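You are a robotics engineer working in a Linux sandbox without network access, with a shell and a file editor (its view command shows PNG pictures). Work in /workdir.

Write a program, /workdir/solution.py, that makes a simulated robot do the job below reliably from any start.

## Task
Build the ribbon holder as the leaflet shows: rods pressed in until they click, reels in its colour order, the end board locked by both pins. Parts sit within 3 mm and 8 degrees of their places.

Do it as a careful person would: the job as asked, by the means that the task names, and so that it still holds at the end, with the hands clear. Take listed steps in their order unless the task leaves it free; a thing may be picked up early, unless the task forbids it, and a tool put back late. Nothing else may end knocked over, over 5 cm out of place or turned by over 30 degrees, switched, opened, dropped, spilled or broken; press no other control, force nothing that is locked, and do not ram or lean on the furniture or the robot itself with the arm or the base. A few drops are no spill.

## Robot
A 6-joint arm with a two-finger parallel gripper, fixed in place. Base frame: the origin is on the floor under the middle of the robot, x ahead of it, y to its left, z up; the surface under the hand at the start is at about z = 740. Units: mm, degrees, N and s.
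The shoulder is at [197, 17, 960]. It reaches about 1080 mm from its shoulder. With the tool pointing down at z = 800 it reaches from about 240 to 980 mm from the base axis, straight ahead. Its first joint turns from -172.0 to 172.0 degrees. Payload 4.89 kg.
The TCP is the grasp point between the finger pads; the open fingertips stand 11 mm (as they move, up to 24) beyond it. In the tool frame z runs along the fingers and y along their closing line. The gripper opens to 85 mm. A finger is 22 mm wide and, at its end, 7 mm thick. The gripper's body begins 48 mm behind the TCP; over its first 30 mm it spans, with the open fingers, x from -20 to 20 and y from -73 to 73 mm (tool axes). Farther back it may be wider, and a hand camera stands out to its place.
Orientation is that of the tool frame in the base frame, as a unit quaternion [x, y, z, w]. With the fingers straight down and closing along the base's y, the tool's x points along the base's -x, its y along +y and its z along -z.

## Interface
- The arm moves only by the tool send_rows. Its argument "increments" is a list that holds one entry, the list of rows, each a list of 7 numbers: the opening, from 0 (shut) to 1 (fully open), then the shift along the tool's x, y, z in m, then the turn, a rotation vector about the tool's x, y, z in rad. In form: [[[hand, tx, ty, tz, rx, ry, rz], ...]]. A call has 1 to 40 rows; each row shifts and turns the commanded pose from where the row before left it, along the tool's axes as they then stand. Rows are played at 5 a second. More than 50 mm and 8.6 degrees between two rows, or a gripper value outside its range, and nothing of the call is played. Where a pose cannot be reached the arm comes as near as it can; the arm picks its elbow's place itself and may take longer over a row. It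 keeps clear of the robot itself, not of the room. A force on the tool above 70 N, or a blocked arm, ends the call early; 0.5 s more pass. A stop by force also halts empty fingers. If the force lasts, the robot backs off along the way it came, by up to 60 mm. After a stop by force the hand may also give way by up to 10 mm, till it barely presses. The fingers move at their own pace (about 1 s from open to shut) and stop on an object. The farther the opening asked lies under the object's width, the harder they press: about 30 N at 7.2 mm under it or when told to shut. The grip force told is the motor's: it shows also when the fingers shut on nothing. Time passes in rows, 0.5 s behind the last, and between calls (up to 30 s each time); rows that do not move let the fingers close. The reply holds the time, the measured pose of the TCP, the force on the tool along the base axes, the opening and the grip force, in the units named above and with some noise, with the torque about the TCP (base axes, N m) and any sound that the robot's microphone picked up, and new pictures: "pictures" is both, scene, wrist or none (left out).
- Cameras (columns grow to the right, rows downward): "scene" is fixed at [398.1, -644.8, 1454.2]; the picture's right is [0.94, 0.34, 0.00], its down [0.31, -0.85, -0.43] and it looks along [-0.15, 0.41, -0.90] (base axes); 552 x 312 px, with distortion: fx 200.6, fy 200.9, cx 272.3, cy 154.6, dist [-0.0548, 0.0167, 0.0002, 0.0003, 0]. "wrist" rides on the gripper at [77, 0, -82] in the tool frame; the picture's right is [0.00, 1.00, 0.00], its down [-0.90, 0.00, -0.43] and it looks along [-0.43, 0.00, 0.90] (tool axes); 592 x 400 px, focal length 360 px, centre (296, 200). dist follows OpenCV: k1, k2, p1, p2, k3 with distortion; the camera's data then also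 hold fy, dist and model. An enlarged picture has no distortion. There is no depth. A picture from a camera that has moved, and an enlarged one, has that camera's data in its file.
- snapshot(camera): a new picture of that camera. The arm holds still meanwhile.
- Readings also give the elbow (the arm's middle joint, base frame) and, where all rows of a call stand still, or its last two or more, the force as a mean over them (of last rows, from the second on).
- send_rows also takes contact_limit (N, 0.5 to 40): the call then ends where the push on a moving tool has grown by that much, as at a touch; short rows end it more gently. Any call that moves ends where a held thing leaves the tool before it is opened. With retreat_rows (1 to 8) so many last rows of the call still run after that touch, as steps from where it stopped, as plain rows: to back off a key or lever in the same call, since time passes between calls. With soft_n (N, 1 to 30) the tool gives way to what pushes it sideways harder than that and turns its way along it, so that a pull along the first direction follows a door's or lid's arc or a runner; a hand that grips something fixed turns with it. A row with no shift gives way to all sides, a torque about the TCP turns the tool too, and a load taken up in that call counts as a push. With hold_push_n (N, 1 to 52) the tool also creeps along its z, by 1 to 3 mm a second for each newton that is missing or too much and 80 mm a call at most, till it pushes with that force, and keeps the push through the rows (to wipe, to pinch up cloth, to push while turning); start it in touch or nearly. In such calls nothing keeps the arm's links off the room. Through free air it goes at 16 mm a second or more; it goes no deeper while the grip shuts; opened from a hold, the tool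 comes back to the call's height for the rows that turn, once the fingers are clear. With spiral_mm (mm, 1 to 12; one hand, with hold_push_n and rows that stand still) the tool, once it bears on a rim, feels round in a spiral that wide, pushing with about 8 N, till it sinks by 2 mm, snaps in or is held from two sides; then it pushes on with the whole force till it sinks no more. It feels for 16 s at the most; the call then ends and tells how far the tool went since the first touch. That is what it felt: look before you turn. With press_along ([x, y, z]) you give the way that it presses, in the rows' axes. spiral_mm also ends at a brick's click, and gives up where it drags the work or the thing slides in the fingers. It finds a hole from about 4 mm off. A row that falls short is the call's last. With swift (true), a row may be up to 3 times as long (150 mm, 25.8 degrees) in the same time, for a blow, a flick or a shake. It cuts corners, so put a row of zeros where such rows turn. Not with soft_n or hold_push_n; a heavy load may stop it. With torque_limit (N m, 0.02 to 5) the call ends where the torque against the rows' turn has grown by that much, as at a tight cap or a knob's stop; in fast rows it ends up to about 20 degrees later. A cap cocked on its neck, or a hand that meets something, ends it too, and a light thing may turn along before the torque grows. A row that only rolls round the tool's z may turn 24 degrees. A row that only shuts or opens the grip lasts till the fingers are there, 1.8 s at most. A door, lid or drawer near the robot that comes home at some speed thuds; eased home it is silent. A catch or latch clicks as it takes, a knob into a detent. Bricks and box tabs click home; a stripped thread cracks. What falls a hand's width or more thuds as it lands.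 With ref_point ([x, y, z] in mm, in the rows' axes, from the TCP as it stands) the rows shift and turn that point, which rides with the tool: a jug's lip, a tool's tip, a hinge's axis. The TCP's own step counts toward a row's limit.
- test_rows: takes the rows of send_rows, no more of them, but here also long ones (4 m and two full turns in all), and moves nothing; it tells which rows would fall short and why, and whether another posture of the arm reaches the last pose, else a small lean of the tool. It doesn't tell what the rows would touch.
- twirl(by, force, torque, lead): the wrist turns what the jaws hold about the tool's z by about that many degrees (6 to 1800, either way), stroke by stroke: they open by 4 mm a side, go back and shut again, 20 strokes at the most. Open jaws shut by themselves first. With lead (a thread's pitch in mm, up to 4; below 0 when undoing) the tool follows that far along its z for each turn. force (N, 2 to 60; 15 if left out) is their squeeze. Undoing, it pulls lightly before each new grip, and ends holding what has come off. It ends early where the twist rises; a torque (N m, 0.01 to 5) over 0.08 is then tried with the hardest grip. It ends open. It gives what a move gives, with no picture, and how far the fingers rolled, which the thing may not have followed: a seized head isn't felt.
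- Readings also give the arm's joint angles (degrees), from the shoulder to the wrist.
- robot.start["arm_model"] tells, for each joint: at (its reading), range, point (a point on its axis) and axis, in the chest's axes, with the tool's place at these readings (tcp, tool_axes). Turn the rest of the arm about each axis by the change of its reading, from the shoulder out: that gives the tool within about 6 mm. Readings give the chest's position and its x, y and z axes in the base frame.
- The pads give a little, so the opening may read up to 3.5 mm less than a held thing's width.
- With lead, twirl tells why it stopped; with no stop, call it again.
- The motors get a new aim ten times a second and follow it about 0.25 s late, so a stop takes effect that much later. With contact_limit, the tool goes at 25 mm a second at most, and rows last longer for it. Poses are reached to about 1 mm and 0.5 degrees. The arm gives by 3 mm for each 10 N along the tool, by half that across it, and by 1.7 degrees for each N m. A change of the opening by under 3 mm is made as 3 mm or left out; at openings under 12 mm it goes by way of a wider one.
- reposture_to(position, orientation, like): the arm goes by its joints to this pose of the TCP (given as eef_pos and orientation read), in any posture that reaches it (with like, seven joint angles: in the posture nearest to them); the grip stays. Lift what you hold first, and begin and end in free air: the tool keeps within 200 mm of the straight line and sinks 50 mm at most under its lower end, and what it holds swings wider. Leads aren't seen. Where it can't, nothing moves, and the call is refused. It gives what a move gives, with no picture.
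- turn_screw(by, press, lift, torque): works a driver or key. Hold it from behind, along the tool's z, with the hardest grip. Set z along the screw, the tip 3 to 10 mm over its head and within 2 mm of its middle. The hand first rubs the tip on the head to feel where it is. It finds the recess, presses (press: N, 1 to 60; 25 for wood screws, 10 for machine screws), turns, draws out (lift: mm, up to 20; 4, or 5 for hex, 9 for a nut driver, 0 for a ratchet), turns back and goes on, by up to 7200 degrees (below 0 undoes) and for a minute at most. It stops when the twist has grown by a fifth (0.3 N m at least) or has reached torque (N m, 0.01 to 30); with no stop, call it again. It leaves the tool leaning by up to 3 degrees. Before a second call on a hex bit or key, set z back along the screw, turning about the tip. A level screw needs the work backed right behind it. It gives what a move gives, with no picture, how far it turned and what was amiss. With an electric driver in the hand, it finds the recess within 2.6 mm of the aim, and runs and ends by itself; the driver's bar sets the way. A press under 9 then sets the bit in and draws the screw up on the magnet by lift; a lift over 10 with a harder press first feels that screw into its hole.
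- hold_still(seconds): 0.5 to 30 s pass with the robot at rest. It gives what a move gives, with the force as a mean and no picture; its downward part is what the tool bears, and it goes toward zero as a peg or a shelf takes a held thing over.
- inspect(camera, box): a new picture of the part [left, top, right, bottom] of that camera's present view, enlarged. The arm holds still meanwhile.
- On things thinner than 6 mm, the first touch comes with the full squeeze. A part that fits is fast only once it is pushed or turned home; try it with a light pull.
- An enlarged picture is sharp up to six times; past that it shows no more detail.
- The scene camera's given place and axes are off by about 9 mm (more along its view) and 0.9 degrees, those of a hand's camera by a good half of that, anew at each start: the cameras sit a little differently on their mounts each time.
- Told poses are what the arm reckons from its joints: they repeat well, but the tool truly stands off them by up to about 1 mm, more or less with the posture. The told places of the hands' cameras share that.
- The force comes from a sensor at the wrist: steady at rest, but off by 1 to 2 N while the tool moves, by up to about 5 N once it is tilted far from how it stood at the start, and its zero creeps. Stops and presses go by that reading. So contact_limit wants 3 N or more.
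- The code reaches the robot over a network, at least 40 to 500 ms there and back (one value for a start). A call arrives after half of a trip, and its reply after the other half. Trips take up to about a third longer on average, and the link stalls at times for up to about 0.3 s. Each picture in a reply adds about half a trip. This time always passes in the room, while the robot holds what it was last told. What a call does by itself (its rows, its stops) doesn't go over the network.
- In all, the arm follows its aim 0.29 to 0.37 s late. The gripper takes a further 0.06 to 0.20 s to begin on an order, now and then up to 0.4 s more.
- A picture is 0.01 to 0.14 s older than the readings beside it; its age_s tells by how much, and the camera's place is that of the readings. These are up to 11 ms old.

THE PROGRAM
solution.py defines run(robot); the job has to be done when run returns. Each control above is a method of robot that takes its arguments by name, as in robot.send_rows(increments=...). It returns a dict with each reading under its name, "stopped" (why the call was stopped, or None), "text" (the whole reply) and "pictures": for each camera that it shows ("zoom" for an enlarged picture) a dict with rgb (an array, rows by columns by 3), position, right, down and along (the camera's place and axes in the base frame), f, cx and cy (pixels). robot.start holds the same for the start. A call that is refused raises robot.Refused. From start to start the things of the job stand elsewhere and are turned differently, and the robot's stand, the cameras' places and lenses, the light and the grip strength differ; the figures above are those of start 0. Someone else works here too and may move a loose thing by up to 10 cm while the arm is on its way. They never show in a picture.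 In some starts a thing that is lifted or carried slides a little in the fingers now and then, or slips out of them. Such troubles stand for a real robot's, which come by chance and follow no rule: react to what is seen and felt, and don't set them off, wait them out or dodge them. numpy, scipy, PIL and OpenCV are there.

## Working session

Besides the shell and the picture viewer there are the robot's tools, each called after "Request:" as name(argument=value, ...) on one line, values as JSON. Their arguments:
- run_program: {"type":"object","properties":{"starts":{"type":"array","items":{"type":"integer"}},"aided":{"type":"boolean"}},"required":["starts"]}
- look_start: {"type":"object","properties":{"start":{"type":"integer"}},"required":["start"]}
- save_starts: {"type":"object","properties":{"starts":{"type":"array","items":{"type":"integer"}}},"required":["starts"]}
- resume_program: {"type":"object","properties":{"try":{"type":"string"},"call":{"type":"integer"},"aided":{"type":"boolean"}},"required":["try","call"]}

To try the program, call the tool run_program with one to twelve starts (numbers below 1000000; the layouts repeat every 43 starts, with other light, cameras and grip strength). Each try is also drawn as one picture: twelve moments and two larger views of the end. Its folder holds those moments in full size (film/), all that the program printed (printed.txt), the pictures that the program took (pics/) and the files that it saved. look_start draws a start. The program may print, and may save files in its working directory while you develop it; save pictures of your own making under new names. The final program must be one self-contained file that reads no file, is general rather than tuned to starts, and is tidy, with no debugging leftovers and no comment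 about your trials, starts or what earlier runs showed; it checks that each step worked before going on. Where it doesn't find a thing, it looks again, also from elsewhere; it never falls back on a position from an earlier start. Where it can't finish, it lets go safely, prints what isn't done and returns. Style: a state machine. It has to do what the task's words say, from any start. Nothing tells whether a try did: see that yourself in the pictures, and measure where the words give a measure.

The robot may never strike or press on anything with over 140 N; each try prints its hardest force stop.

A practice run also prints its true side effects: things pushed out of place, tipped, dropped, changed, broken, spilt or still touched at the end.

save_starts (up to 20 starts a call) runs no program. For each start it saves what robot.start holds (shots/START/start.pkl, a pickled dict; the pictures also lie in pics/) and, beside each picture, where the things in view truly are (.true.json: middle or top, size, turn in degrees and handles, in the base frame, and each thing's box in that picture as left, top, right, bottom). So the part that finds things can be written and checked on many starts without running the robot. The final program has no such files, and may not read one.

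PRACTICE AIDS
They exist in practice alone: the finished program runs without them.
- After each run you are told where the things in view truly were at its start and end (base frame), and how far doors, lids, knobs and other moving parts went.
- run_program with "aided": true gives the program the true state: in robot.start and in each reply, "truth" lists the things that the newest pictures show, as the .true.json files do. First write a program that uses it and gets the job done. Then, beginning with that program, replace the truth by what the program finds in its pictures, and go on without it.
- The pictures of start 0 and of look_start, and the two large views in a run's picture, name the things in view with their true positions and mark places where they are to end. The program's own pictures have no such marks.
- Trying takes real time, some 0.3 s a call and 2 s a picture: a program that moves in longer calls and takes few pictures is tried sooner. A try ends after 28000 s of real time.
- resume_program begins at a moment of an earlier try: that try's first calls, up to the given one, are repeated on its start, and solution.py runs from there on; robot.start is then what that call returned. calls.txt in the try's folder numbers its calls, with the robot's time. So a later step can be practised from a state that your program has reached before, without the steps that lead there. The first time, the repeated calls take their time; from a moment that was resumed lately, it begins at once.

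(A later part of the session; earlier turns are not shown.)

```bash
cd /workdir; cat src/e_find.py src/f_room.py
```

```text
# ---------------------------------------------------------------- finding loose parts

COMPASS = np.c_[np.cos(np.arange(24) * np.pi / 12), np.sin(np.arange(24) * np.pi / 12)]
STANDING = rot_y(-90)


def patches(shot, colour, gap, least, hidden):
    """Outlines of the patches of a colour, with gaps closed; gap and least are in pixels."""
    mask = ((shot.colour(colour) > 0.5) & (shot.open_view > 0) & ~hidden).astype(np.uint8)
    mask = cv2.medianBlur(mask, 3)
    mask = cv2.morphologyEx(mask, cv2.MORPH_CLOSE, cv2.getStructuringElement(cv2.MORPH_ELLIPSE, (int(gap) | 1,) * 2))
    outlines, _ = cv2.findContours(mask, cv2.RETR_EXTERNAL, cv2.CHAIN_APPROX_NONE)
    outlines = [outline for outline in outlines if cv2.contourArea(outline) > least]
    return [outline[:, 0].astype(float) for outline in sorted(outlines, key=cv2.contourArea, reverse=True)]


def match_surface(shot, shape, pose, maps, span):
    """Slides a round part over the picture, by up to span, to where its colours fit. Returns the score and the shift."""
    points, normals, areas, woven = shape.skin
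    weights = areas * np.maximum((normals * unit(pose.local(shot.camera.p) - points)).sum(1) - 0.1, 0)
    points, woven, weights = points[weights > 0], woven[weights > 0], weights[weights > 0]
    scale = shot.scale(pose.p)
    outline = shot.project(pose.at(shape.corners))
    hull = outline[(outline @ COMPASS.T).argmax(0)] + 0.12 * shape.radius * scale * COMPASS
    ring = np.r_[hull, (hull + np.roll(hull, 1, 0)) / 2]
    shifts = grid(*[np.linspace(-span, span, 17)] * 2)[:, None] * scale
    inside = shot.sample(maps, shot.project(pose.at(points)) + shifts)[:, np.arange(len(points)), woven]
    scores = inside @ weights / weights.sum() - 1.5 * shot.sample(maps, ring + shifts)[..., 2].mean(1)
    return scores.max(), shifts[scores.argmax(), 0]


def surface_maps(shot, colour, scale):
    """For each pixel: how well it does for a plain face, for ribbon, and how badly for the part's surroundings."""
    plain = shot.colour(colour)
    saturation = 1 - shot.rgb.min(2) / (shot.rgb.max(2) + 8)
    kernel = np.ones((int(8 * scale) | 1,) * 2, np.uint8)
    checks = ramp(cv2.morphologyEx(saturation, cv2.MORPH_CLOSE, kernel) - cv2.morphologyEx(saturation, cv2.MORPH_OPEN, kernel),
                  0.1, 0.22)
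    maps = np.dstack([plain, np.maximum(checks, 0.4 * plain), plain]).astype(np.float32)
    unseen = shot.open_view == 0
    unseen[[0, -1]] = unseen[:, [0, -1]] = True
    maps[unseen] = (0.5, 0.5, 0)
    return maps


def borne_out(shot, shape, pose, others):
    """How well the shot bears the pose out (0 to 1), and how much that counts (0 where it is out of view)."""
    share, in_view = support(shot, shape, pose, others)
    return share, float(ramp(in_view, 0.15, 0.5))


def levelled(shape, pose):
    """The pose of a resting part with its axes set level or plumb."""
    R = pose.R
    for k in range(1 + (shape is BOARD)):
        level = UP * np.sign(R[2, k]) if abs(R[2, k]) > 0.7 else unit(R[:, k] * (1, 1, 0))
        R = turn(np.cross(R[:, k], level)) @ R
    return Pose(pose.p, R)


def settle(shots, shape, pose, others, reaches=(6, 4, 3, 2), height=None):
    """Fits a part that rests on something to the shots; height is how far it may rise or sink."""
    height = height or (6.0 if len(shots) > 1 or shape.kind in ("reel", "board") else 0.5)
    pose = levelled(shape, pose)
    if shape is ROD:
        guess = Guess(pose, (0.5, 6, height), (0.1, 0.2, 4), rot_z(heading(pose.R[:, 0])))
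    else:
        on_end = shape is not BOARD and abs(pose.R[2, 0]) > 0.7
        guess = Guess(pose, (6, 6, height), (0.3, 0.3, 0.01 if on_end else 12))
    return fit_edges(shots, shape, guess, reaches, others)


def sighting(shot, shape, pose, others, reaches=(6, 4, 3, 2)):
    pose = settle([shot], shape, pose, others, reaches)
    return np.prod(borne_out(shot, shape, pose, others)), pose


def find_round(shot, shape, others, hidden):
    """Reels or pins of the shape's colour, on end or on their side, as (support, pose)."""
    half, radius = shape.corners[:, 0].max(), shape.radius
    scale = shot.f / (shot.camera.p[2] - TABLE_Z - radius)
    sweep, most = (180, 12) if shape.kind == "reel" else (360, 22)
    outlines = [outline for outline in patches(shot, shape.colour, 1, 0.3 * (radius * scale) ** 2, hidden)
                if cv2.contourArea(outline.astype(np.float32)) < most * (radius * scale) ** 2]
    maps = surface_maps(shot, shape.colour, scale) if outlines else None
    sightings = []
    for outline in outlines[:3]:
        middle = outline.mean(0)
        for level, attitudes in ((half + 2, [STANDING]), (radius + 5, [rot_z(yaw) for yaw in range(0, sweep, 12)])):
            place = shot.on_level(middle, TABLE_Z + level)
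            (score, shift), R = max(((match_surface(shot, shape, Pose(place, R), maps, 0.9 * radius), R) for R in attitudes),
                                    key=lambda fit: fit[0][0])
            if score > 0.55:
                share, pose = sighting(shot, shape, Pose(shot.on_level(middle + shift, TABLE_Z + level), R), others)
                sightings.append((share * min(1.0, score / 0.75), pose))
    return sightings


def silhouettes(shot, placed, margin):
    """The pixels that the placed shapes cover."""
    mask = np.zeros(shot.rgb.shape[:2], np.uint8)
    for shape, pose in placed:
        for solid in shape.solids:
            points = pose.at(solid.corners())
            if shot.camera.local(points)[:, 2].min() > 5:
                cv2.fillConvexPoly(mask, cv2.convexHull(np.clip(shot.project(points), -4000, 4000).astype(np.int32)), 1)
    return cv2.dilate(mask, np.ones((2 * margin + 1,) * 2, np.uint8)) > 0


def find_board(shot, others, hidden):
    """The end board, from the white of whichever side is up, as (support, pose)."""
    scale = shot.f / (shot.camera.p[2] - TABLE_Z)
    sightings = []
    for outline in patches(shot, "bright white", 3, 500 * scale ** 2, hidden)[:5]:
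        for R, half, levels in ((np.eye(3), 36, (0, 15)), (STANDING, 6, (0,)), (rot_z(180) @ STANDING, 6, (0,))):
            for level in levels:
                points = shot.on_level(outline, TABLE_Z + level + 2 * half)[:, :2].astype(np.float32)
                middle, sides, angle = cv2.minAreaRect(points)
                if 95 < max(sides) < 180 and (min(sides) < 40 if half == 36 else 55 < min(sides) < 90):
                    yaw = angle if sides[0] < sides[1] else angle + 90
                    pose = Pose((*middle, TABLE_Z + level + half), rot_z(yaw) @ R)
                    sightings.append(sighting(shot, BOARD, pose, others, (12, 8, 5, 3, 2)))
    return sightings


def bar_sides(picture, valid):
    """For each pixel of a plan view (1 mm a pixel): how much it darkens 5 mm to both sides, across the rows."""
    slope = cv2.Sobel(picture, cv2.CV_32F, 0, 1) / 8 * valid
    rising, falling = (cv2.dilate(sign * slope, np.ones((3, 1), np.uint8)) for sign in (1, -1))
    return np.clip(np.minimum(np.roll(rising, 5, 0), np.roll(falling, -5, 0)) / 0.045, 0, 1)


def rod_candidates(shot, level, hidden):
    middle = shot.on_level(shot.centre - (0, 40), level)
    half = int(np.clip(0.9 * np.linalg.norm(shot.camera.p - middle), 150, 330))
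    plan = grid(np.arange(-half, half), np.arange(-half, half), [0])[:, [1, 0, 2]]
    pixels = shot.project(middle + plan)
    usable = (shot.colour("wood") > 0.3) & ~hidden
    valid = shot.shows(pixels) & (shot.sample(usable.astype(np.float32), pixels.reshape(2 * half, -1, 2)).ravel() > 0.5)
    picture = shot.sample(np.log(shot.rgb.mean(2) + 10), pixels.reshape(2 * half, -1, 2))
    valid = valid.reshape(picture.shape).astype(np.float32)
    found = []
    for yaw in range(0, 180, 3):
        M = cv2.getRotationMatrix2D((half, half), yaw, 1.0)
        sides = bar_sides(*(cv2.warpAffine(image, M, picture.shape) for image in (picture, valid)))
        beyond = cv2.blur(sides, (25, 1))
        scores = cv2.blur(sides, (125, 1)) - 0.4 * np.maximum(np.roll(beyond, 88, 1), np.roll(beyond, -88, 1))
        for _ in range(3):
            _, score, _, (x, y) = cv2.minMaxLoc(scores)
            scores[max(y - 10, 0):y + 11, max(x - 100, 0):x + 101] = 0
            found.append((score, Pose(middle + rot_z(yaw) @ (x - half, y - half, 0), rot_z(yaw))))
    chosen = []
    for score, pose in sorted(found, key=lambda item: -item[0]):
        if score > 0.55 and all(ROD.at(other).distance(pose.p) > 10 for _, other in chosen):
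            chosen.append((score, pose))
    return chosen[:4]


def centre_rod(shot, pose):
    """Shifts a rod along itself to where the shot shows its sides."""
    strip = pose.at(grid(np.arange(-14, 15), np.arange(-120, 121), [0])[:, [1, 0, 2]])
    picture = shot.sample(np.log(shot.rgb.mean(2) + 10), shot.project(strip).reshape(29, -1, 2))
    sides = (bar_sides(picture, 1.0)[13:16].max(0) - 0.5) * shot.shows(shot.project(strip)).reshape(29, -1)[14]
    pattern = np.r_[-np.ones(12), np.zeros(6), np.ones(125), np.zeros(6), -np.ones(12)]
    scores = np.correlate(sides, pattern, "valid")
    return pose * Pose((np.flatnonzero(scores > scores.max() - 0.7).mean() - len(scores) // 2, 0, 0))


def end_contrast(shot, pose, shifts):
    """For each shift of a rod along itself: how plainly the shot shows the outlines of both its ends."""
    points, _, normals, _ = visible_edges(shot, ROD, pose, count=500)
    ends = (points[:, 0] < -55) | (points[:, 0] > 62)
    if not ends.any():
        return np.zeros(len(shifts))
    pixels = shot.project(pose.at(points[ends] + shifts[:, None, None] * (1, 0, 0)))
    shade = np.log(shot.rgb.mean(2) + 10)
    inner, outer = (shot.sample(shade, pixels + side * 1.5 * normals[ends]) for side in (-1, 1))
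    seen = shot.shows(pixels.reshape(-1, 2)).reshape(inner.shape)
    weights = np.where(np.abs(points[ends, 0]) > 65, 2.0, 1.0) * np.where(np.abs(points[ends, 0] + 55.5) < 0.1, 3.0, 1.0)
    return ((ramp(np.abs(inner - outer), 0.01, 0.12) - 0.4) * seen) @ weights * shot.scale(pose.p) / 100


def align_rod(shots, pose, trust):
    """Slides a rod along itself, either way round, to where the shots show its ends; trust favours the given pose."""
    shifts = np.arange(-16, 16.1, 0.5)
    ways = [pose, pose * Pose(R=rot_z(180))]
    scores = np.array([sum(end_contrast(shot, way, shifts) for shot in shots) for way in ways])
    scores[0] += trust * (1 + np.exp(-0.5 * (shifts / 4) ** 2))
    way, shift = np.unravel_index(scores.argmax(), scores.shape)
    return ways[way] * Pose((shifts[shift], 0, 0))


def find_rods(shot, hidden):
    """Rods, each as if on its rest and as if on the table, as (score, pose)."""
    sightings = []
    for score, pose in rod_candidates(shot, TABLE_Z + 26, hidden):
        pixels = shot.project(pose.at([(-60, 0, 0), (60, 0, 0)]))
        for height in (31, 6):
            a, b = shot.on_level(pixels, TABLE_Z + height)
            sightings.append((score, centre_rod(shot, Pose((a + b) / 2, rot_z(heading(b - a))))))
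    return sightings


def find_leaflet(shots, holder):
    """The leaflet's pose from the white of its printed side against the table, or None."""
    def on_face(xs, heights):
        x, z = grid(xs, heights).T
        return np.c_[x, -96 + z * (RIDGE[0] + 96) / RIDGE[1], z]

    along = np.linspace(-200, 200, 11)
    inside = np.r_[on_face(along, [5]), on_face((-203, 203), (20, 50, 80, 120))]
    outside = np.r_[grid(along, [-104], [0]), on_face((-219, 219), (5, 20, 50, 80))]
    points, signs = np.r_[inside, outside], np.r_[np.ones(len(inside)), -np.ones(len(outside))]
    maps = [(shot.colour("white") - 0.5) * ~silhouettes(shot, [(HOLDER, holder)], 4) * shot.open_view for shot in shots]
    maps = [cv2.copyMakeBorder(image[1:-1, 1:-1].astype(np.float32), 1, 1, 1, 1, cv2.BORDER_CONSTANT) for image in maps]
    places, best, best_score = grid(np.arange(-180, 330, 12), np.arange(160, 420, 8), [0]), None, 8.0
    for yaw in np.arange(-24, 25, 3):
        room = holder.at(places[:, None] + points @ rot_z(yaw).T)
        scores = sum(shot.sample(image, shot.project(room)) for shot, image in zip(shots, maps)) @ signs
        if scores.max() > best_score:
            best, best_score = holder * Pose(places[scores.argmax()], rot_z(yaw)), scores.max()
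    if best is None:
        return None
    return fit_edges(shots, LEAFLET, Guess(best, (12, 12, 0.5), (0.1, 0.1, 4)), (10, 6, 4), [HOLDER.at(holder)])


# ---------------------------------------------------------------- finding a part in the fingers

def edge_contrast(shot, shape, pose, shifts, others=()):
    """For each shift of the shape: how much the picture changes across its edges, from 0 to 1."""
    points, _, normals, outline = visible_edges(shot, shape, pose, others, 120)
    if len(points) < 8:
        return np.zeros(len(shifts))
    pixels = shot.project(pose.at(points) + shifts[:, None])
    sides = pixels - 2 * normals, pixels + 2 * normals
    inner, outer = (shot.sample(shot.rgb, side) for side in sides)
    contrast = ramp(np.linalg.norm(inner - outer, axis=2) / np.sqrt((inner + outer).mean(2) / 256 + 0.1), 4, 30)
    drop = np.subtract(*(shot.sample(shot.colour(shape.edge_colour), side) for side in sides))
    contrast *= np.where(outline, 0.4 + 0.6 * np.clip(drop, 0, 1), 0.7)
    return np.where(shot.shows(pixels.reshape(-1, 2)).reshape(contrast.shape), contrast, 0.3).mean(1)


def agreement(shot, shape, pose, others):
    """How closely the shape's edges lie on those of the picture, from 0 to 1."""
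    _, pixels, normals, outline = visible_edges(shot, shape, pose, others)
    if len(pixels) < 12:
        return 0.0
    offsets, plain = find_edges(shot, shape.edge_colour, pixels, normals, outline, 2.5)
    if shape.skin is not None:
        plain -= outline * shot.sample(shot.colour(shape.edge_colour), pixels + 4 * normals)
    return float(np.average(plain * np.exp(-0.5 * (offsets / 0.8) ** 2), weights=np.where(outline, 1, 0.5)))


def search_in_hand(shot, shape, expected, along, deep, pitch):
    """The best fit of a part in the fingers, as (agreement, pose), given how far it may lie off the expected pose."""
    axes = shot.tool.R
    shaded = [Body([Box((-90, -20, -20), (12, 20, 40))], shot.tool)] if shape is ROD else []
    shifts = grid(np.arange(-3, 3.01, 0.8 / along) * along, (-0.6, 0.6), np.arange(-int(3 * deep), int(3 * deep) + 1))
    peaks = []
    for angle in 2.0 * np.arange(-int(1.5 * pitch), int(1.5 * pitch) + 1):
        pose = Pose(expected.p, turn(axes[:, 1] * np.radians(angle)) @ expected.R)
        unlikely = (shifts[:, 0] / along) ** 2 + (shifts[:, 2] / deep) ** 2 + (angle / pitch) ** 2
        scores = edge_contrast(shot, shape, pose, shifts @ axes.T, shaded) - 0.005 * unlikely
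        peaks.append((scores.max(), pose.shifted(axes @ shifts[scores.argmax()])))
    guess = Guess(expected, (along, 1.5, deep), (0.7, pitch, 0.7), axes)
    starts = [pose for _, pose in sorted(peaks, key=lambda peak: -peak[0])[:4]]
    fits = [fit_edges([shot], shape, guess, (4, 3, 2), shaded, start) for start in starts]
    return max(((agreement(shot, shape, pose, shaded), pose) for pose in fits), key=lambda fit: fit[0])


# kind: how far off it may have been taken, across the fingers, and how much better a slid pose has to fit
TAKEN = {"rod": (6, 0.025), "reel": (2, 0.05), "board": (4, 0.08), "pin": (3, 0.09)}


def find_in_hand(shot, shape, expected):
    """How a part lies in the fingers, as (agreement, pose): much as it was taken, unless it has plainly slid."""
    along, margin = TAKEN[shape.kind]
    fits = []
    for way in [expected] + [expected * Pose(R=rot_z(180))] * (shape is ROD):
        share, slid = search_in_hand(shot, shape, way, 6, 4, 8)
        fits += [search_in_hand(shot, shape, way, along, 0.6, 0.5), (share - margin, slid)]
    return max(fits, key=lambda fit: fit[0])


# ---------------------------------------------------------------- what is where

# The rest's frame: x points to the slot in which the board stands; the rods lie in grooves, their pegs the other way.
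REST_SOLIDS = [Box((-100, -88, 0), (100, 88, 15)), Box((0, -70, 0), (13, 16, 31)), Box((-69, -70, 0), (-56, 16, 31)),
               Box((56, -68, 0), (88, -42, 28)), Box((56, 42, 0), (88, 68, 28))]
REST_SLOT = Pose((72, 0, 0))
REST_GROOVES = [Pose((-26.5, y, 31), rot_z(-1.5)) for y in (-2, -54)]

# kind: how high over the table its lowest point may be: on the table, in its seat, on a plate
LEVELS = {"rod": (0, 25, 14.5), "reel": (0, 9, 14.5), "board": (0, 15, 14), "pin": (0, 5, 14.5)}
# kind: the share of its outline that a picture has to bear out
PROOF = {"rod": 0.66, "reel": 0.45, "board": 0.45, "pin": 0.45}


class Thing:
    """A part that has been seen, with the shots that show it where it now is."""

    def __init__(self, shape, pose, shots=(), trust=0.0):
        self.shape, self.pose, self.shots, self.trust = shape, pose, list(shots), trust

    @property
    def body(self):
        return self.shape.at(self.pose)


class Room:
    """The holder, the leaflet, the rest and the parts, as last seen."""

    def __init__(self, holder):
        self.holder, self.leaflet, self.rest = holder, None, None
        self.loose, self.mounted, self.cradle = [], [], []

    def bodies(self, without=None):
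        bodies = [HOLDER.at(self.holder)] + [thing.body for thing in self.loose + self.mounted if thing is not without]
        bodies += [LEAFLET.at(self.leaflet)] if self.leaflet else []
        return bodies + ([Body(REST_SOLIDS, self.rest)] if self.rest else [])

    def note_rest(self, board, shots):
        """The rest is known from the board in its slot; adds the rods that the shots show in its grooves."""
        if board.R[2, 2] < 0.95 or BOARD.bottom(board) < TABLE_Z + 8:
            return
        R = rot_z(heading(board.R[:, 0]) + (0 if board.R[:, 0] @ self.holder.R[:, 0] > 0 else 180))
        self.rest = Pose((*board.p[:2], TABLE_Z), R) * REST_SLOT.inv()
        for groove in REST_GROOVES:
            others = self.bodies()
            pose = settle(shots, ROD, self.rest * groove, others, (8, 6, 4, 3, 2), 1.0)
            showing = [shot for shot in shots if np.prod(borne_out(shot, ROD, pose, others)) > 0.55]
            if showing:
                self.loose.append(Thing(ROD, pose, showing, trust=2.0))

    def sightings(self, shot, shape):
        """Poses at which the shot may show a part of that shape that is not yet accounted for."""
        known = [(thing.shape, thing.pose) for thing in self.loose + self.mounted
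                 if thing.shape.colour == shape.colour or shape.kind == "rod"]
        known += [(HOLDER, self.holder)] * (shape.kind == "board")
        hidden = silhouettes(shot, known, 3)
        printed = silhouettes(shot, [(LEAFLET, self.leaflet)] if self.leaflet else [], 2)
        if shape.kind == "rod":
            found = find_rods(shot, hidden | printed)
        elif shape.kind == "board":
            found = find_board(shot, self.bodies(), hidden | printed)
        else:
            found = find_round(shot, shape, self.bodies(), hidden | printed)
        return [pose for share, pose in sorted(found, key=lambda item: -item[0]) if share > 0.45]

    def has_room(self, shape, pose):
        """Whether a part can lie there. The slats of the reels' cradle look like rods, so it is ruled out for them."""
        if shape is ROD and any(ROD.at(pose).distance(point) < 50 for point in self.cradle):
            return False
        taken = [HOLDER.at(self.holder)] + [thing.body for thing in self.loose + self.mounted]
        core = pose.at(np.outer(np.linspace(-0.8, 0.8, 7), (shape.corners[:, 0].max(), 0, 0)))
        return -5 < shape.bottom(pose) - TABLE_Z < 90 and distance_to(taken, core).min() > 0

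    def discover(self, shape, shots):
        """Adds the part of that shape that the shots bear out best, if there is one, to the loose ones."""
        others, best, best_score = self.bodies(), None, 0.05 if shape is ROD else 0.15
        candidates = [(shot, pose) for shot in shots for pose in self.sightings(shot, shape)]
        tried = []
        for first, pose in sorted(candidates, key=lambda item: np.linalg.norm(item[0].camera.p - item[1].p)):
            if any(np.linalg.norm(pose.p - other.p) < 7 and abs(pose.R[:, 0] @ other.R[:, 0]) > 0.95 for other in tried):
                continue
            showing = [shot for shot in shots if borne_out(shot, shape, pose, others)[1] > 0]
            pose = settle(showing or [first], shape, pose, others, (8, 6, 4, 3, 2))
            tried.append(pose)
            verdicts = [borne_out(shot, shape, pose, others) for shot in showing]
            score = sum((share - PROOF[shape.kind]) * weight for share, weight in verdicts)
            score -= 0.1 * len(verdicts) * (shape.kind == "pin" and pose.R[2, 0] < 0.7)
            if score > best_score and self.has_room(shape, pose):
                best_score = score
                best = Thing(shape, pose, [shot for shot, (share, _) in zip(showing, verdicts) if share > 0.5])
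        if best is not None:
            self.loose.append(best)
        return best

    def grounded(self, shape, pose, shot):
        """The pose moved along the shot's line of sight to the height of what the part rests on, if one is near."""
        levels = np.array(LEVELS[shape.kind], float)
        if shape is PIN and self.rest:
            on_rest = REST_SOLIDS[0].distance(self.rest.local(pose.p) * (1, 1, 0)) <= 0
            levels = np.delete(levels, 0 if on_rest else 1)
        rises = TABLE_Z + levels - shape.bottom(levelled(shape, pose))
        rise = rises[np.abs(rises).argmin()]
        return Pose(shot.on_level(shot.project(pose.p), pose.p[2] + rise), pose.R) if abs(rise) < 5.5 else pose

    def confirm(self, thing, shot):
        """Refines a part's pose with a new shot. Returns False where the shot shows that it is not there."""
        shape, others = thing.shape, self.bodies(thing)
        if borne_out(shot, shape, thing.pose, others)[1] == 0:
            return True
        shots = sorted(thing.shots, key=lambda old: np.linalg.norm(old.camera.p - thing.pose.p))[:3] + [shot]
        pose = self.grounded(shape, settle(shots, shape, thing.pose, others, (10, 6, 4, 3, 2)), shot)
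        plain = borne_out(shot, shape, pose, others)[1] == 1
        pose = settle([shot] if plain else shots[-2:], shape, pose, others, (5, 3, 2), 0.2)
        if shape is ROD:
            pose = align_rod(shots, pose, thing.trust)
        if borne_out(shot, shape, pose, others)[0] < PROOF[shape.kind] - 0.06 * thing.trust * (shape is ROD):
            return False
        thing.pose, thing.shots = pose, [old for old in shots if borne_out(old, shape, pose, others)[0] > 0.4]
        return True

    def refresh(self, thing, shot):
        """The part as a new shot shows it, found anew if it has moved; None if it is gone."""
        if self.confirm(thing, shot):
            return thing
        self.loose.remove(thing)
        return self.discover(thing.shape, [shot])

    def stands_proud(self, step, shot):
        """How far the shot shows a part short of its place along its way in, or None where it is not on that way."""
        shape, others, out = step.shape, self.bodies(), -self.holder.R @ step.inward
        place = (self.holder * step.place).shifted(-1.0 * UP * (shape.kind == "reel"))
        length = ROD_END - step.place.p[0] + 8 if shape.kind == "reel" else 14
        shifts = np.arange(-3, length, 0.5)
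        scores = edge_contrast(shot, shape, place, np.outer(shifts, out), others) - 0.001 * np.abs(shifts)
        guess = Guess(place.shifted(shifts[scores.argmax()] * out), 0.5 + 1.5 * np.abs(step.inward), (0.5, 0.5, 0.5), self.holder.R)
        pose = fit_edges([shot], shape, guess, (4, 3, 2), others)
        return float((pose.p - place.p) @ out) if np.prod(borne_out(shot, shape, pose, others)) > 0.45 else None


def clearance(bodies, points):
    """The least distance from the points to the bodies and the table."""
    return min(distance_to(bodies, points).min(), points[..., 2].min() - TABLE_Z)
```

```bash
cd /workdir; cat src/g_holds.py; cat tmp/tail.py; cat tmp/dev.py; cat tmp/c1.py tmp/c3.py
```

```text
# ---------------------------------------------------------------- the steps and the ways to hold their parts

class Step:
    """One part of the leaflet, with its place in the holder's frame."""

    def __init__(self, name, shape, place):
        self.name, self.shape, self.place = name, shape, place
        self.inward = -UP if shape is PIN else np.array([-1.0, 0, 0])
        self.done = self.clicked = self.pressed = False
        self.tries, self.sweeps, self.views = 0, 0, []


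def leaflet_steps():
    sides = ((1, "far"), (-1, "near"))
    pin_axes = np.array([[0, 0, 1], [0, -1, 0], [1, 0, 0]], float)
    return ([Step(name + " rod", ROD, Pose((ROD_END - 68.5, side * ROD_Y, ROD_Z))) for side, name in sides]
            + [Step(colour + " reel", reel_shape(colour, width), Pose((x, side * ROD_Y, ROD_Z)))
               for colour, width, side, x in REELS]
            + [Step("end board", BOARD, Pose((BOARD_X, 0, PLATE_TOP + 36)))]
            + [Step(name + " pin", PIN, Pose((PIN_X, side * PIN_Y, PLATE_TOP + 10.5), pin_axes)) for side, name in sides])


# kind: the opening on the part, before taking it, and after letting it go
OPENINGS = {"rod": (12, 34, 24), "reel": (54, 70, 60), "board": (12, 30, 20), "pin": (17, 34, 25), "shut": (0, 0, 0)}


def hold(kind, R, point, depth, turned=False):
    """The tool's pose in the part's frame, with the fingertips that far past a point of the part."""
    return Pose(point + (depth - fingertip(OPENINGS[kind][0])) * R[:, 2], R @ rot_z(180 * turned))


def holds(kind):
    """The ways to hold a part, as (cost, tool pose in the part's frame)."""
    if kind == "rod":
        return [(abs(pitch) / 10 + 3 * turned + (depth < 8) + abs(x - 1) / 6, hold(kind, hand_down(180, pitch), (x, 0, 0), depth, turned))
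                for pitch, depth, x, turned in grid((0, 12, -12, 25), (8.5, 4.5, 2.5), (1, -12, 15), (0, 1))]
    if kind == "reel":
        return [(abs(pitch - 22) / 8 + 3 * turned + (12 - depth) / 2 + x / 2, hold(kind, hand_down(180, pitch), (x, 0, 0), depth, turned))
                for pitch, depth, x, turned in grid((6, 14, 22, 30, 38, 46), (12, 7), (2, 4.5), (0, 1))]
    if kind == "board":
        return [(abs(pitch) / 10 + abs(y) / 10 + (19 - depth) / 2, hold(kind, hand_down(90, pitch), (0, y, 36 - depth), 0))
                for pitch, depth, y in grid((0, 10, -10, 20, -20, 30, -30, 38, -38, 45, -45), (19, 15), (0, 8, -8))]
    return [(abs(lean - 18) / 6 + 3 * turned + z / 2 + (x + 2) / 3, hold(kind, hand_down(180, 90 - lean), (x, 0, z), 0, turned))
            for lean, x, z, turned in grid((12, 18, 24, 32, 45), (-2, 2, 6), (0, 1.5, 3, 4.5), (0, 1))]


def squared(axis, toward):
    """Axes with x along axis and z as near to toward as can be."""
    y = unit(np.cross(toward, axis))
    return np.c_[axis, y, np.cross(axis, y)]


def likenesses(thing, holder):
    """The poses that a part might as well be said to have, as (cost, pose)."""
    kind, pose = thing.shape.kind, thing.pose
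    if kind == "board":
        return [(0.5 * (R[:, 0] @ holder.R[:, 0] > 0), Pose(pose.p, R)) for R in (pose.R, pose.R @ rot_z(180))]
    found = []
    for axis in (pose.R[:, 0], -pose.R[:, 0])[:1 + (kind == "reel")]:
        standing = abs(axis[2]) > 0.7
        R = squared(axis, holder.R[:, 0] if standing else UP)
        backward = 0 if standing else 1.5 * (1 - axis @ holder.R[:, 0])
        rolls = np.arange(-165, 181, 15) if standing else np.arange(-20, 21, 10)
        found += [(backward + abs(roll) / (50 if standing else 6), Pose(pose.p, R @ rot_x(roll))) for roll in rolls]
    return found


def mountings(step):
    """The poses, in the holder's frame, in which a part may be put in its place, the best first."""
    kind, outward = step.shape.kind, -np.sign(step.place.p[1])
    if kind == "board":
        return [step.place * Pose(R=rot_z(flip)) for flip in (180, 0)]
    rolls = {"rod": (0, 12, -12), "reel": (10, 0, 20, -10), "pin": (0, 12, -12, 24, -24)}[kind]
    shortfalls = (0, 3, 7, 12) if kind == "reel" else (0,)
    return [step.place * Pose((short, 0, 0), rot_x(outward * roll)) for short in shortfalls for roll in rolls]


def way_in(shape, mounting):
    """Shifts from a part's place, in the holder's frame: where it is measured, and where it starts going in."""
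    if shape is PIN:
        return np.array([12.0, 0, 22]), np.array([0.0, 0, 16])
    if shape is BOARD:
        return np.array([68.0, 0, 38]), np.array([26.0, 0, 7])
    ahead = 18.0 if shape is ROD else ROD_END + shape.corners[:, 0].max() + 4 - mounting.p[0]
    return np.array([ahead + 8, 0, 0]), np.array([ahead, 0, 0])


def pusher(step):
    """The pose, in the holder's frame, in which the shut fingers touch a part that is in its place."""
    x, y, z = step.place.p
    reach = step.shape.corners[:, 0].max()
    if step.shape is PIN:
        tip = (x + 4, y, z + reach + 0.5)
    else:
        tip = (x + reach + 11, y, {"rod": z - 6, "reel": z + 11, "board": z - 4}[step.shape.kind])
    return hold("shut", hand_down(180, 8), np.array(tip), 0)


def viewpoint(target, distance, yaw, pitch):
    """The tool pose that has the target a little above the middle of the hand camera's picture."""
    R = hand_down(yaw, pitch)
    return Pose(target - R @ (distance * CAMERA.R @ unit((0, -0.1, 1)) + CAMERA.p), R)


# ---- development only
import pickle, time, re
np.set_printoptions(suppress=True, linewidth=200, precision=1)
_LOG = []; _out = open('trace.txt', 'w')
def say(*a):
    print(*a, file=_out, flush=True)
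_run = run
def run(robot):
    job = Job(robot); now = {'state': ''}
    def traced(name):
        f = getattr(Job, name)
        def g(self):
            now['state'] = name; t0 = time.process_time()
            say(f"[{self.arm.reply['time_s']:.0f}s c{calls[0]}] {name} {self.step.name if self.step else ''}")
            try:
                return f(self)
            except Exception as e:
                say('   EXC', type(e).__name__, self.arm.stopped, self.arm.heard); raise
        g.__name__ = name
        setattr(Job, name, g)
    calls = [0]
    for n in ('send_rows', 'test_rows', 'snapshot', 'inspect', 'hold_still'):
        def wrapped(f=getattr(robot, n), n=n, **k):
            calls[0] += 1
            r = f(**k)
            if n == 'send_rows' and (r.get('stopped') or 'heard' in r['text'] or 'contact_limit' in k or 'hold_push_n' in k):
                H = job.room.holder if job.room else Pose()
                say('     rows', len(k['increments'][0]), 'lim', k.get('contact_limit'), 'tcp', H.local(r['eef_pos']), 'off', None if job.held is None or job.mounting is None else job.site.local((Pose(r['eef_pos'], Rotation.from_quat(r['orientation']).as_matrix()) * job.held).p) - job.mounting.p, 'F', np.array(r['ft_force']) @ H.R, 'w', r['gripper_width'], (r.get('stopped') or '')[:70], [l for l in r['text'].splitlines() if l.startswith(('heard', 'spiral', 'felt'))])
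            if n == 'test_rows' and r.get('would fall short'):
                say('     refused', str(r.get('would fall short'))[:150], 'of', len(k['increments'][0]))
            return r
        setattr(robot, n, wrapped)
    import inspect as _i
    for name, f in list(vars(Job).items()):
        if callable(f) and len(_i.signature(f).parameters) == 1 and name not in ('run', 'shot', 'hand', 'grasps', '__init__', 'off_place', 'release', 'search_from', 'still_there'):
            traced(name)
    _shot = Job.shot
    def shot(self):
        r = self.arm.reply; p = dict(r['pictures']['wrist']); p['rgb'] = cv2.imencode('.png', p['rgb'])[1]
        room = self.room
        _LOG.append(dict(tag=now['state'], step=self.step.name if self.step else '', pic=p, eef=r['eef_pos'], quat=r['orientation'], width=r['gripper_width'], truth=r.get('truth'), call=calls[0],
                         mount=(self.lens.mount.p, self.lens.mount.R), balance=self.lens.balance, held=None if self.held is None else (self.held.p, self.held.R),
                         holder=room and (room.holder.p, room.holder.R), things=room and [(t.shape.kind, t.shape.colour, t.pose.p, t.pose.R, t in room.mounted) for t in room.loose + room.mounted]))
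        return _shot(self)
    Job.shot = shot
    def truth_near(p, kind):
        ts = [t for t in job.arm.reply.get('truth') or [] if kind in t['name'].split() and 'rest' not in t['name'] and 'cradle' not in t['name']]
        if not ts: return ''
        t = min(ts, key=lambda t: np.linalg.norm(np.array(t['centre']) - p))
        return f"true-est {(np.array(t['centre']) - p) @ job.room.holder.R} tilt {t['tilt']}"
    _confirm = Room.confirm
    def confirm(self, thing, shot):
        b = thing.pose; ok = _confirm(self, thing, shot)
        say('     confirm', ok, thing.shape.kind, self.holder.local(thing.pose.p), 'moved', np.round(b.gap(thing.pose), 1), 'axis', (thing.pose.R[:, 0] @ self.holder.R * 57.3), truth_near(thing.pose.p, thing.shape.kind))
        return ok
    Room.confirm = confirm
    _discover = Room.discover
    def discover(self, shape, shots):
        t = _discover(self, shape, shots)
        say('     discover', shape.kind, shape.colour, t and (self.holder.local(t.pose.p), len(t.shots), (t.pose.R[:, 0] @ self.holder.R * 57.3)))
        return t
    Room.discover = discover
    _nr = Room.note_rest
    def nr(self, board, shots):
        _nr(self, board, shots)
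        say('     rest', self.rest and (self.holder.local(self.rest.p), round(wrap(heading(self.rest.R[:, 0]) - heading(self.holder.R[:, 0])))), [(self.rest.local(t.pose.p), len(t.shots)) for t in self.loose if t.shape is ROD])
    Room.note_rest = nr
    _measure = Job.measure
    def measure(self, shot):
        b = self.held; r = _measure(self, shot)
        say('     measure', np.round(r, 2), 'shift', self.held.p - b.p, 'turn', np.degrees(rotvec_of(self.held.R @ b.R.T)), 'holder', self.room.holder.local(self.site.at((100, 0, 30))) - (100, 0, 30), 'w', self.arm.width, truth_near((shot.tool * self.held).p, self.thing.shape.kind))
        return r
    Job.measure = measure
    _sp = Room.stands_proud
    def sp(self, step, shot):
        r = _sp(self, step, shot)
        say('     proud', r if r is None else round(r, 1), truth_near(self.holder.at(step.place.p), step.shape.kind))
        return r
    Room.stands_proud = sp
    try:
        job.run()
    finally:
        pickle.dump(_LOG, open('log.pkl', 'wb'))
        say('cpu', time.process_time())
import sys,pickle,time,glob,json; sys.path.insert(0,'/workdir')
src=''.join(open(f).read() for f in sorted(glob.glob('/workdir/src/[a-y]_*.py')))
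exec(compile(src,'all','exec'))
from sheet import sheet
def load(run,lens=None,via_tool=False):
    lens=lens or Lens(); out=[]
    for l in pickle.load(open(f'/workdir/runs/{run}/log.pkl','rb')):
        p=dict(l['pic']); p['rgb']=cv2.imdecode(p['rgb'],1)
        s=Shot(p,Pose(l['eef'],Rotation.from_quat(l['quat']).as_matrix()),l['width'],lens)
        if via_tool: s.told=Pose((s.tool*CAMERA).p,s.told.R)
        s.raw=p['rgb']; s.tag=l['tag']; s.truth=l['truth']; s.log=l; out.append(s)
    return out,lens
def draw(s,items,im=None):
    im=s.raw[...,::-1].copy() if im is None else im
    for shape,pose,*col in items:
        _,px,_,ol=visible_edges(s,shape,pose)
        for p,o in zip(px,ol): cv2.circle(im,tuple((p*4).round().astype(int).tolist()),3,col[0] if col else (0,255,0) if o else (255,255,0),-1,cv2.LINE_AA,2)
    return im
RUNS=[0,2,4,6,8,9,11,14,22,28,29,36]
import os
def calibrated(n):
    sh,lens=load(f'010_start{n}')
    f=f'/workdir/tmp/cal{n}.pkl'
    if os.path.exists(f):
        a,b,c,d=pickle.load(open(f,'rb')); lens.mount=Pose(a,b); H=Pose(c,d)
    else:
        H=[h for h in (find_holder(s) for s in sh if s.tag=='find') if h is not None][0]
        H.p[2]=740
        H=fit_edges([s for s in sh if s.tag in('cal','work')],HOLDER,Guess(H,(15,15,4),(.1,.1,3)),(16,12,9,6,4,3,2,2),lens=lens)
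        pickle.dump((lens.mount.p,lens.mount.R,H.p,H.R),open(f,'wb'))
    things={}
    for s in sh:
        for t in s.truth or []: things[t['name'],tuple(t['centre'])]=t
    return sh,lens,H,list(things.values())
WID=dict((c,w) for c,w,_,_ in REELS)
SH={c:reel_shape(c,w) for c,w in WID.items()}
def true_item(t):
    n=t['name']; c=np.array(t['centre'],float)
    if 'ribbon reel' in n: return SH[n.split()[0]],Pose(c,rot_z(t['yaw']+98))
    if n=='locking pin': return PIN,Pose(c,rot_y(-90))
    if n=='holder rod': return ROD,Pose(c,rot_z(t['yaw']+180))
    if n=='end board': return BOARD,Pose(c,rot_z(t['yaw']))
    return None,None
def crop(s,items,centre,half=55,Z=4,count=120):
    c=s.project(centre).round().astype(int); x0,y0=np.clip(c-half,0,s.size-2*half)
    im=cv2.resize(s.raw[y0:y0+2*half,x0:x0+2*half,::-1],None,fx=Z,fy=Z,interpolation=cv2.INTER_CUBIC)
    for shape,pose in items:
        _,px,nr,ol=visible_edges(s,shape,pose,count=count)
        for p,o in zip(px,ol): cv2.circle(im,tuple((((p-(x0,y0))+0.5)*Z-0.5).round().astype(int).tolist()),1,(0,255,0) if o else (255,255,0),-1)
    return im
def load2(run):
    out=[]
    for l in pickle.load(open(f'/workdir/runs/{run}/log.pkl','rb')):
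        p=dict(l['pic']); p['rgb']=cv2.imdecode(p['rgb'],1)
        out.append((l,p))
    lens=Lens(); lens.mount=Pose(*out[-1][0]['mount']); lens.balance=out[-1][0]['balance']
    shots=[]
    for l,p in out:
        s=Shot(p,Pose(l['eef'],Rotation.from_quat(l['quat']).as_matrix()),l['width'],lens)
        s.raw=p['rgb']; s.tag=l['tag']; s.step=l['step']; s.truth=l['truth']; s.log=l
        s.held=l['held'] and Pose(*l['held']); s.H=l['holder'] and Pose(*l['holder'])
        s.things=[(shape_of(k,c),Pose(p_,R),m) for k,c,p_,R,m in l['things'] or []]
        shots.append(s)
    return shots
def shape_of(kind,colour=None):
    return {'rod':ROD,'pin':PIN,'board':BOARD}.get(kind) or SH[colour]
def step_shape(name):
    return shape_of(name.split()[1],name.split()[0])
def draw2(s,items,Z=1.5):
    im=cv2.resize(s.raw[...,::-1],None,fx=Z,fy=Z,interpolation=cv2.INTER_CUBIC)
    for shape,pose,*col in items:
        _,px,nr,ol=visible_edges(s,shape,pose)
        for p,o in zip(px,ol): cv2.circle(im,tuple((((p+0.5)*Z-0.5)*4).round().astype(int).tolist()),4,col[0] if col else (0,255,0) if o else (255,255,0),-1,cv2.LINE_AA,2)
    return im
np.set_printoptions(suppress=True,linewidth=170,precision=1)
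exec(open('/workdir/tmp/dev.py').read())
S=load2('021_start10')
ims=[]
for tag in ('locate','approach'):
    s=[s for s in S if s.tag==tag and s.step=='purple reel'][0]
    shape,pose,_=[t for t in s.things if t[0].colour=='purple'][0]
    others=[HOLDER.at(s.H)]+[a.at(b) for a,b,_ in s.things if a is not shape]
    pose=settle([s],shape,pose,others,(5,3,2),0.2)
    print(borne_out(s,shape,pose,others))
    ims+= [np.hstack([s.raw[...,::-1],cv2.resize(crop(s,[(shape,pose)],pose.p,half=90,Z=3,count=180),(400,400))])]
cv2.imwrite('tmp/o.png',np.vstack(ims))
exec(open('/workdir/tmp/dev.py').read())
ims=[]
for run in ('021_start9','021_start15'):
    S=load2(run); known=[np.array(s.log['pic']['position']) for s in S]
    for f in sorted(glob.glob(f'runs/{run}/pics/*_wrist.json'))[1:]:
        j=json.load(open(f))
        if min(np.linalg.norm(k-j['position']) for k in known)>0.05: print(f,j); ims.append(cv2.imread(f[:-4]+'png'))
cv2.imwrite('tmp/o.png',np.hstack(ims))
```

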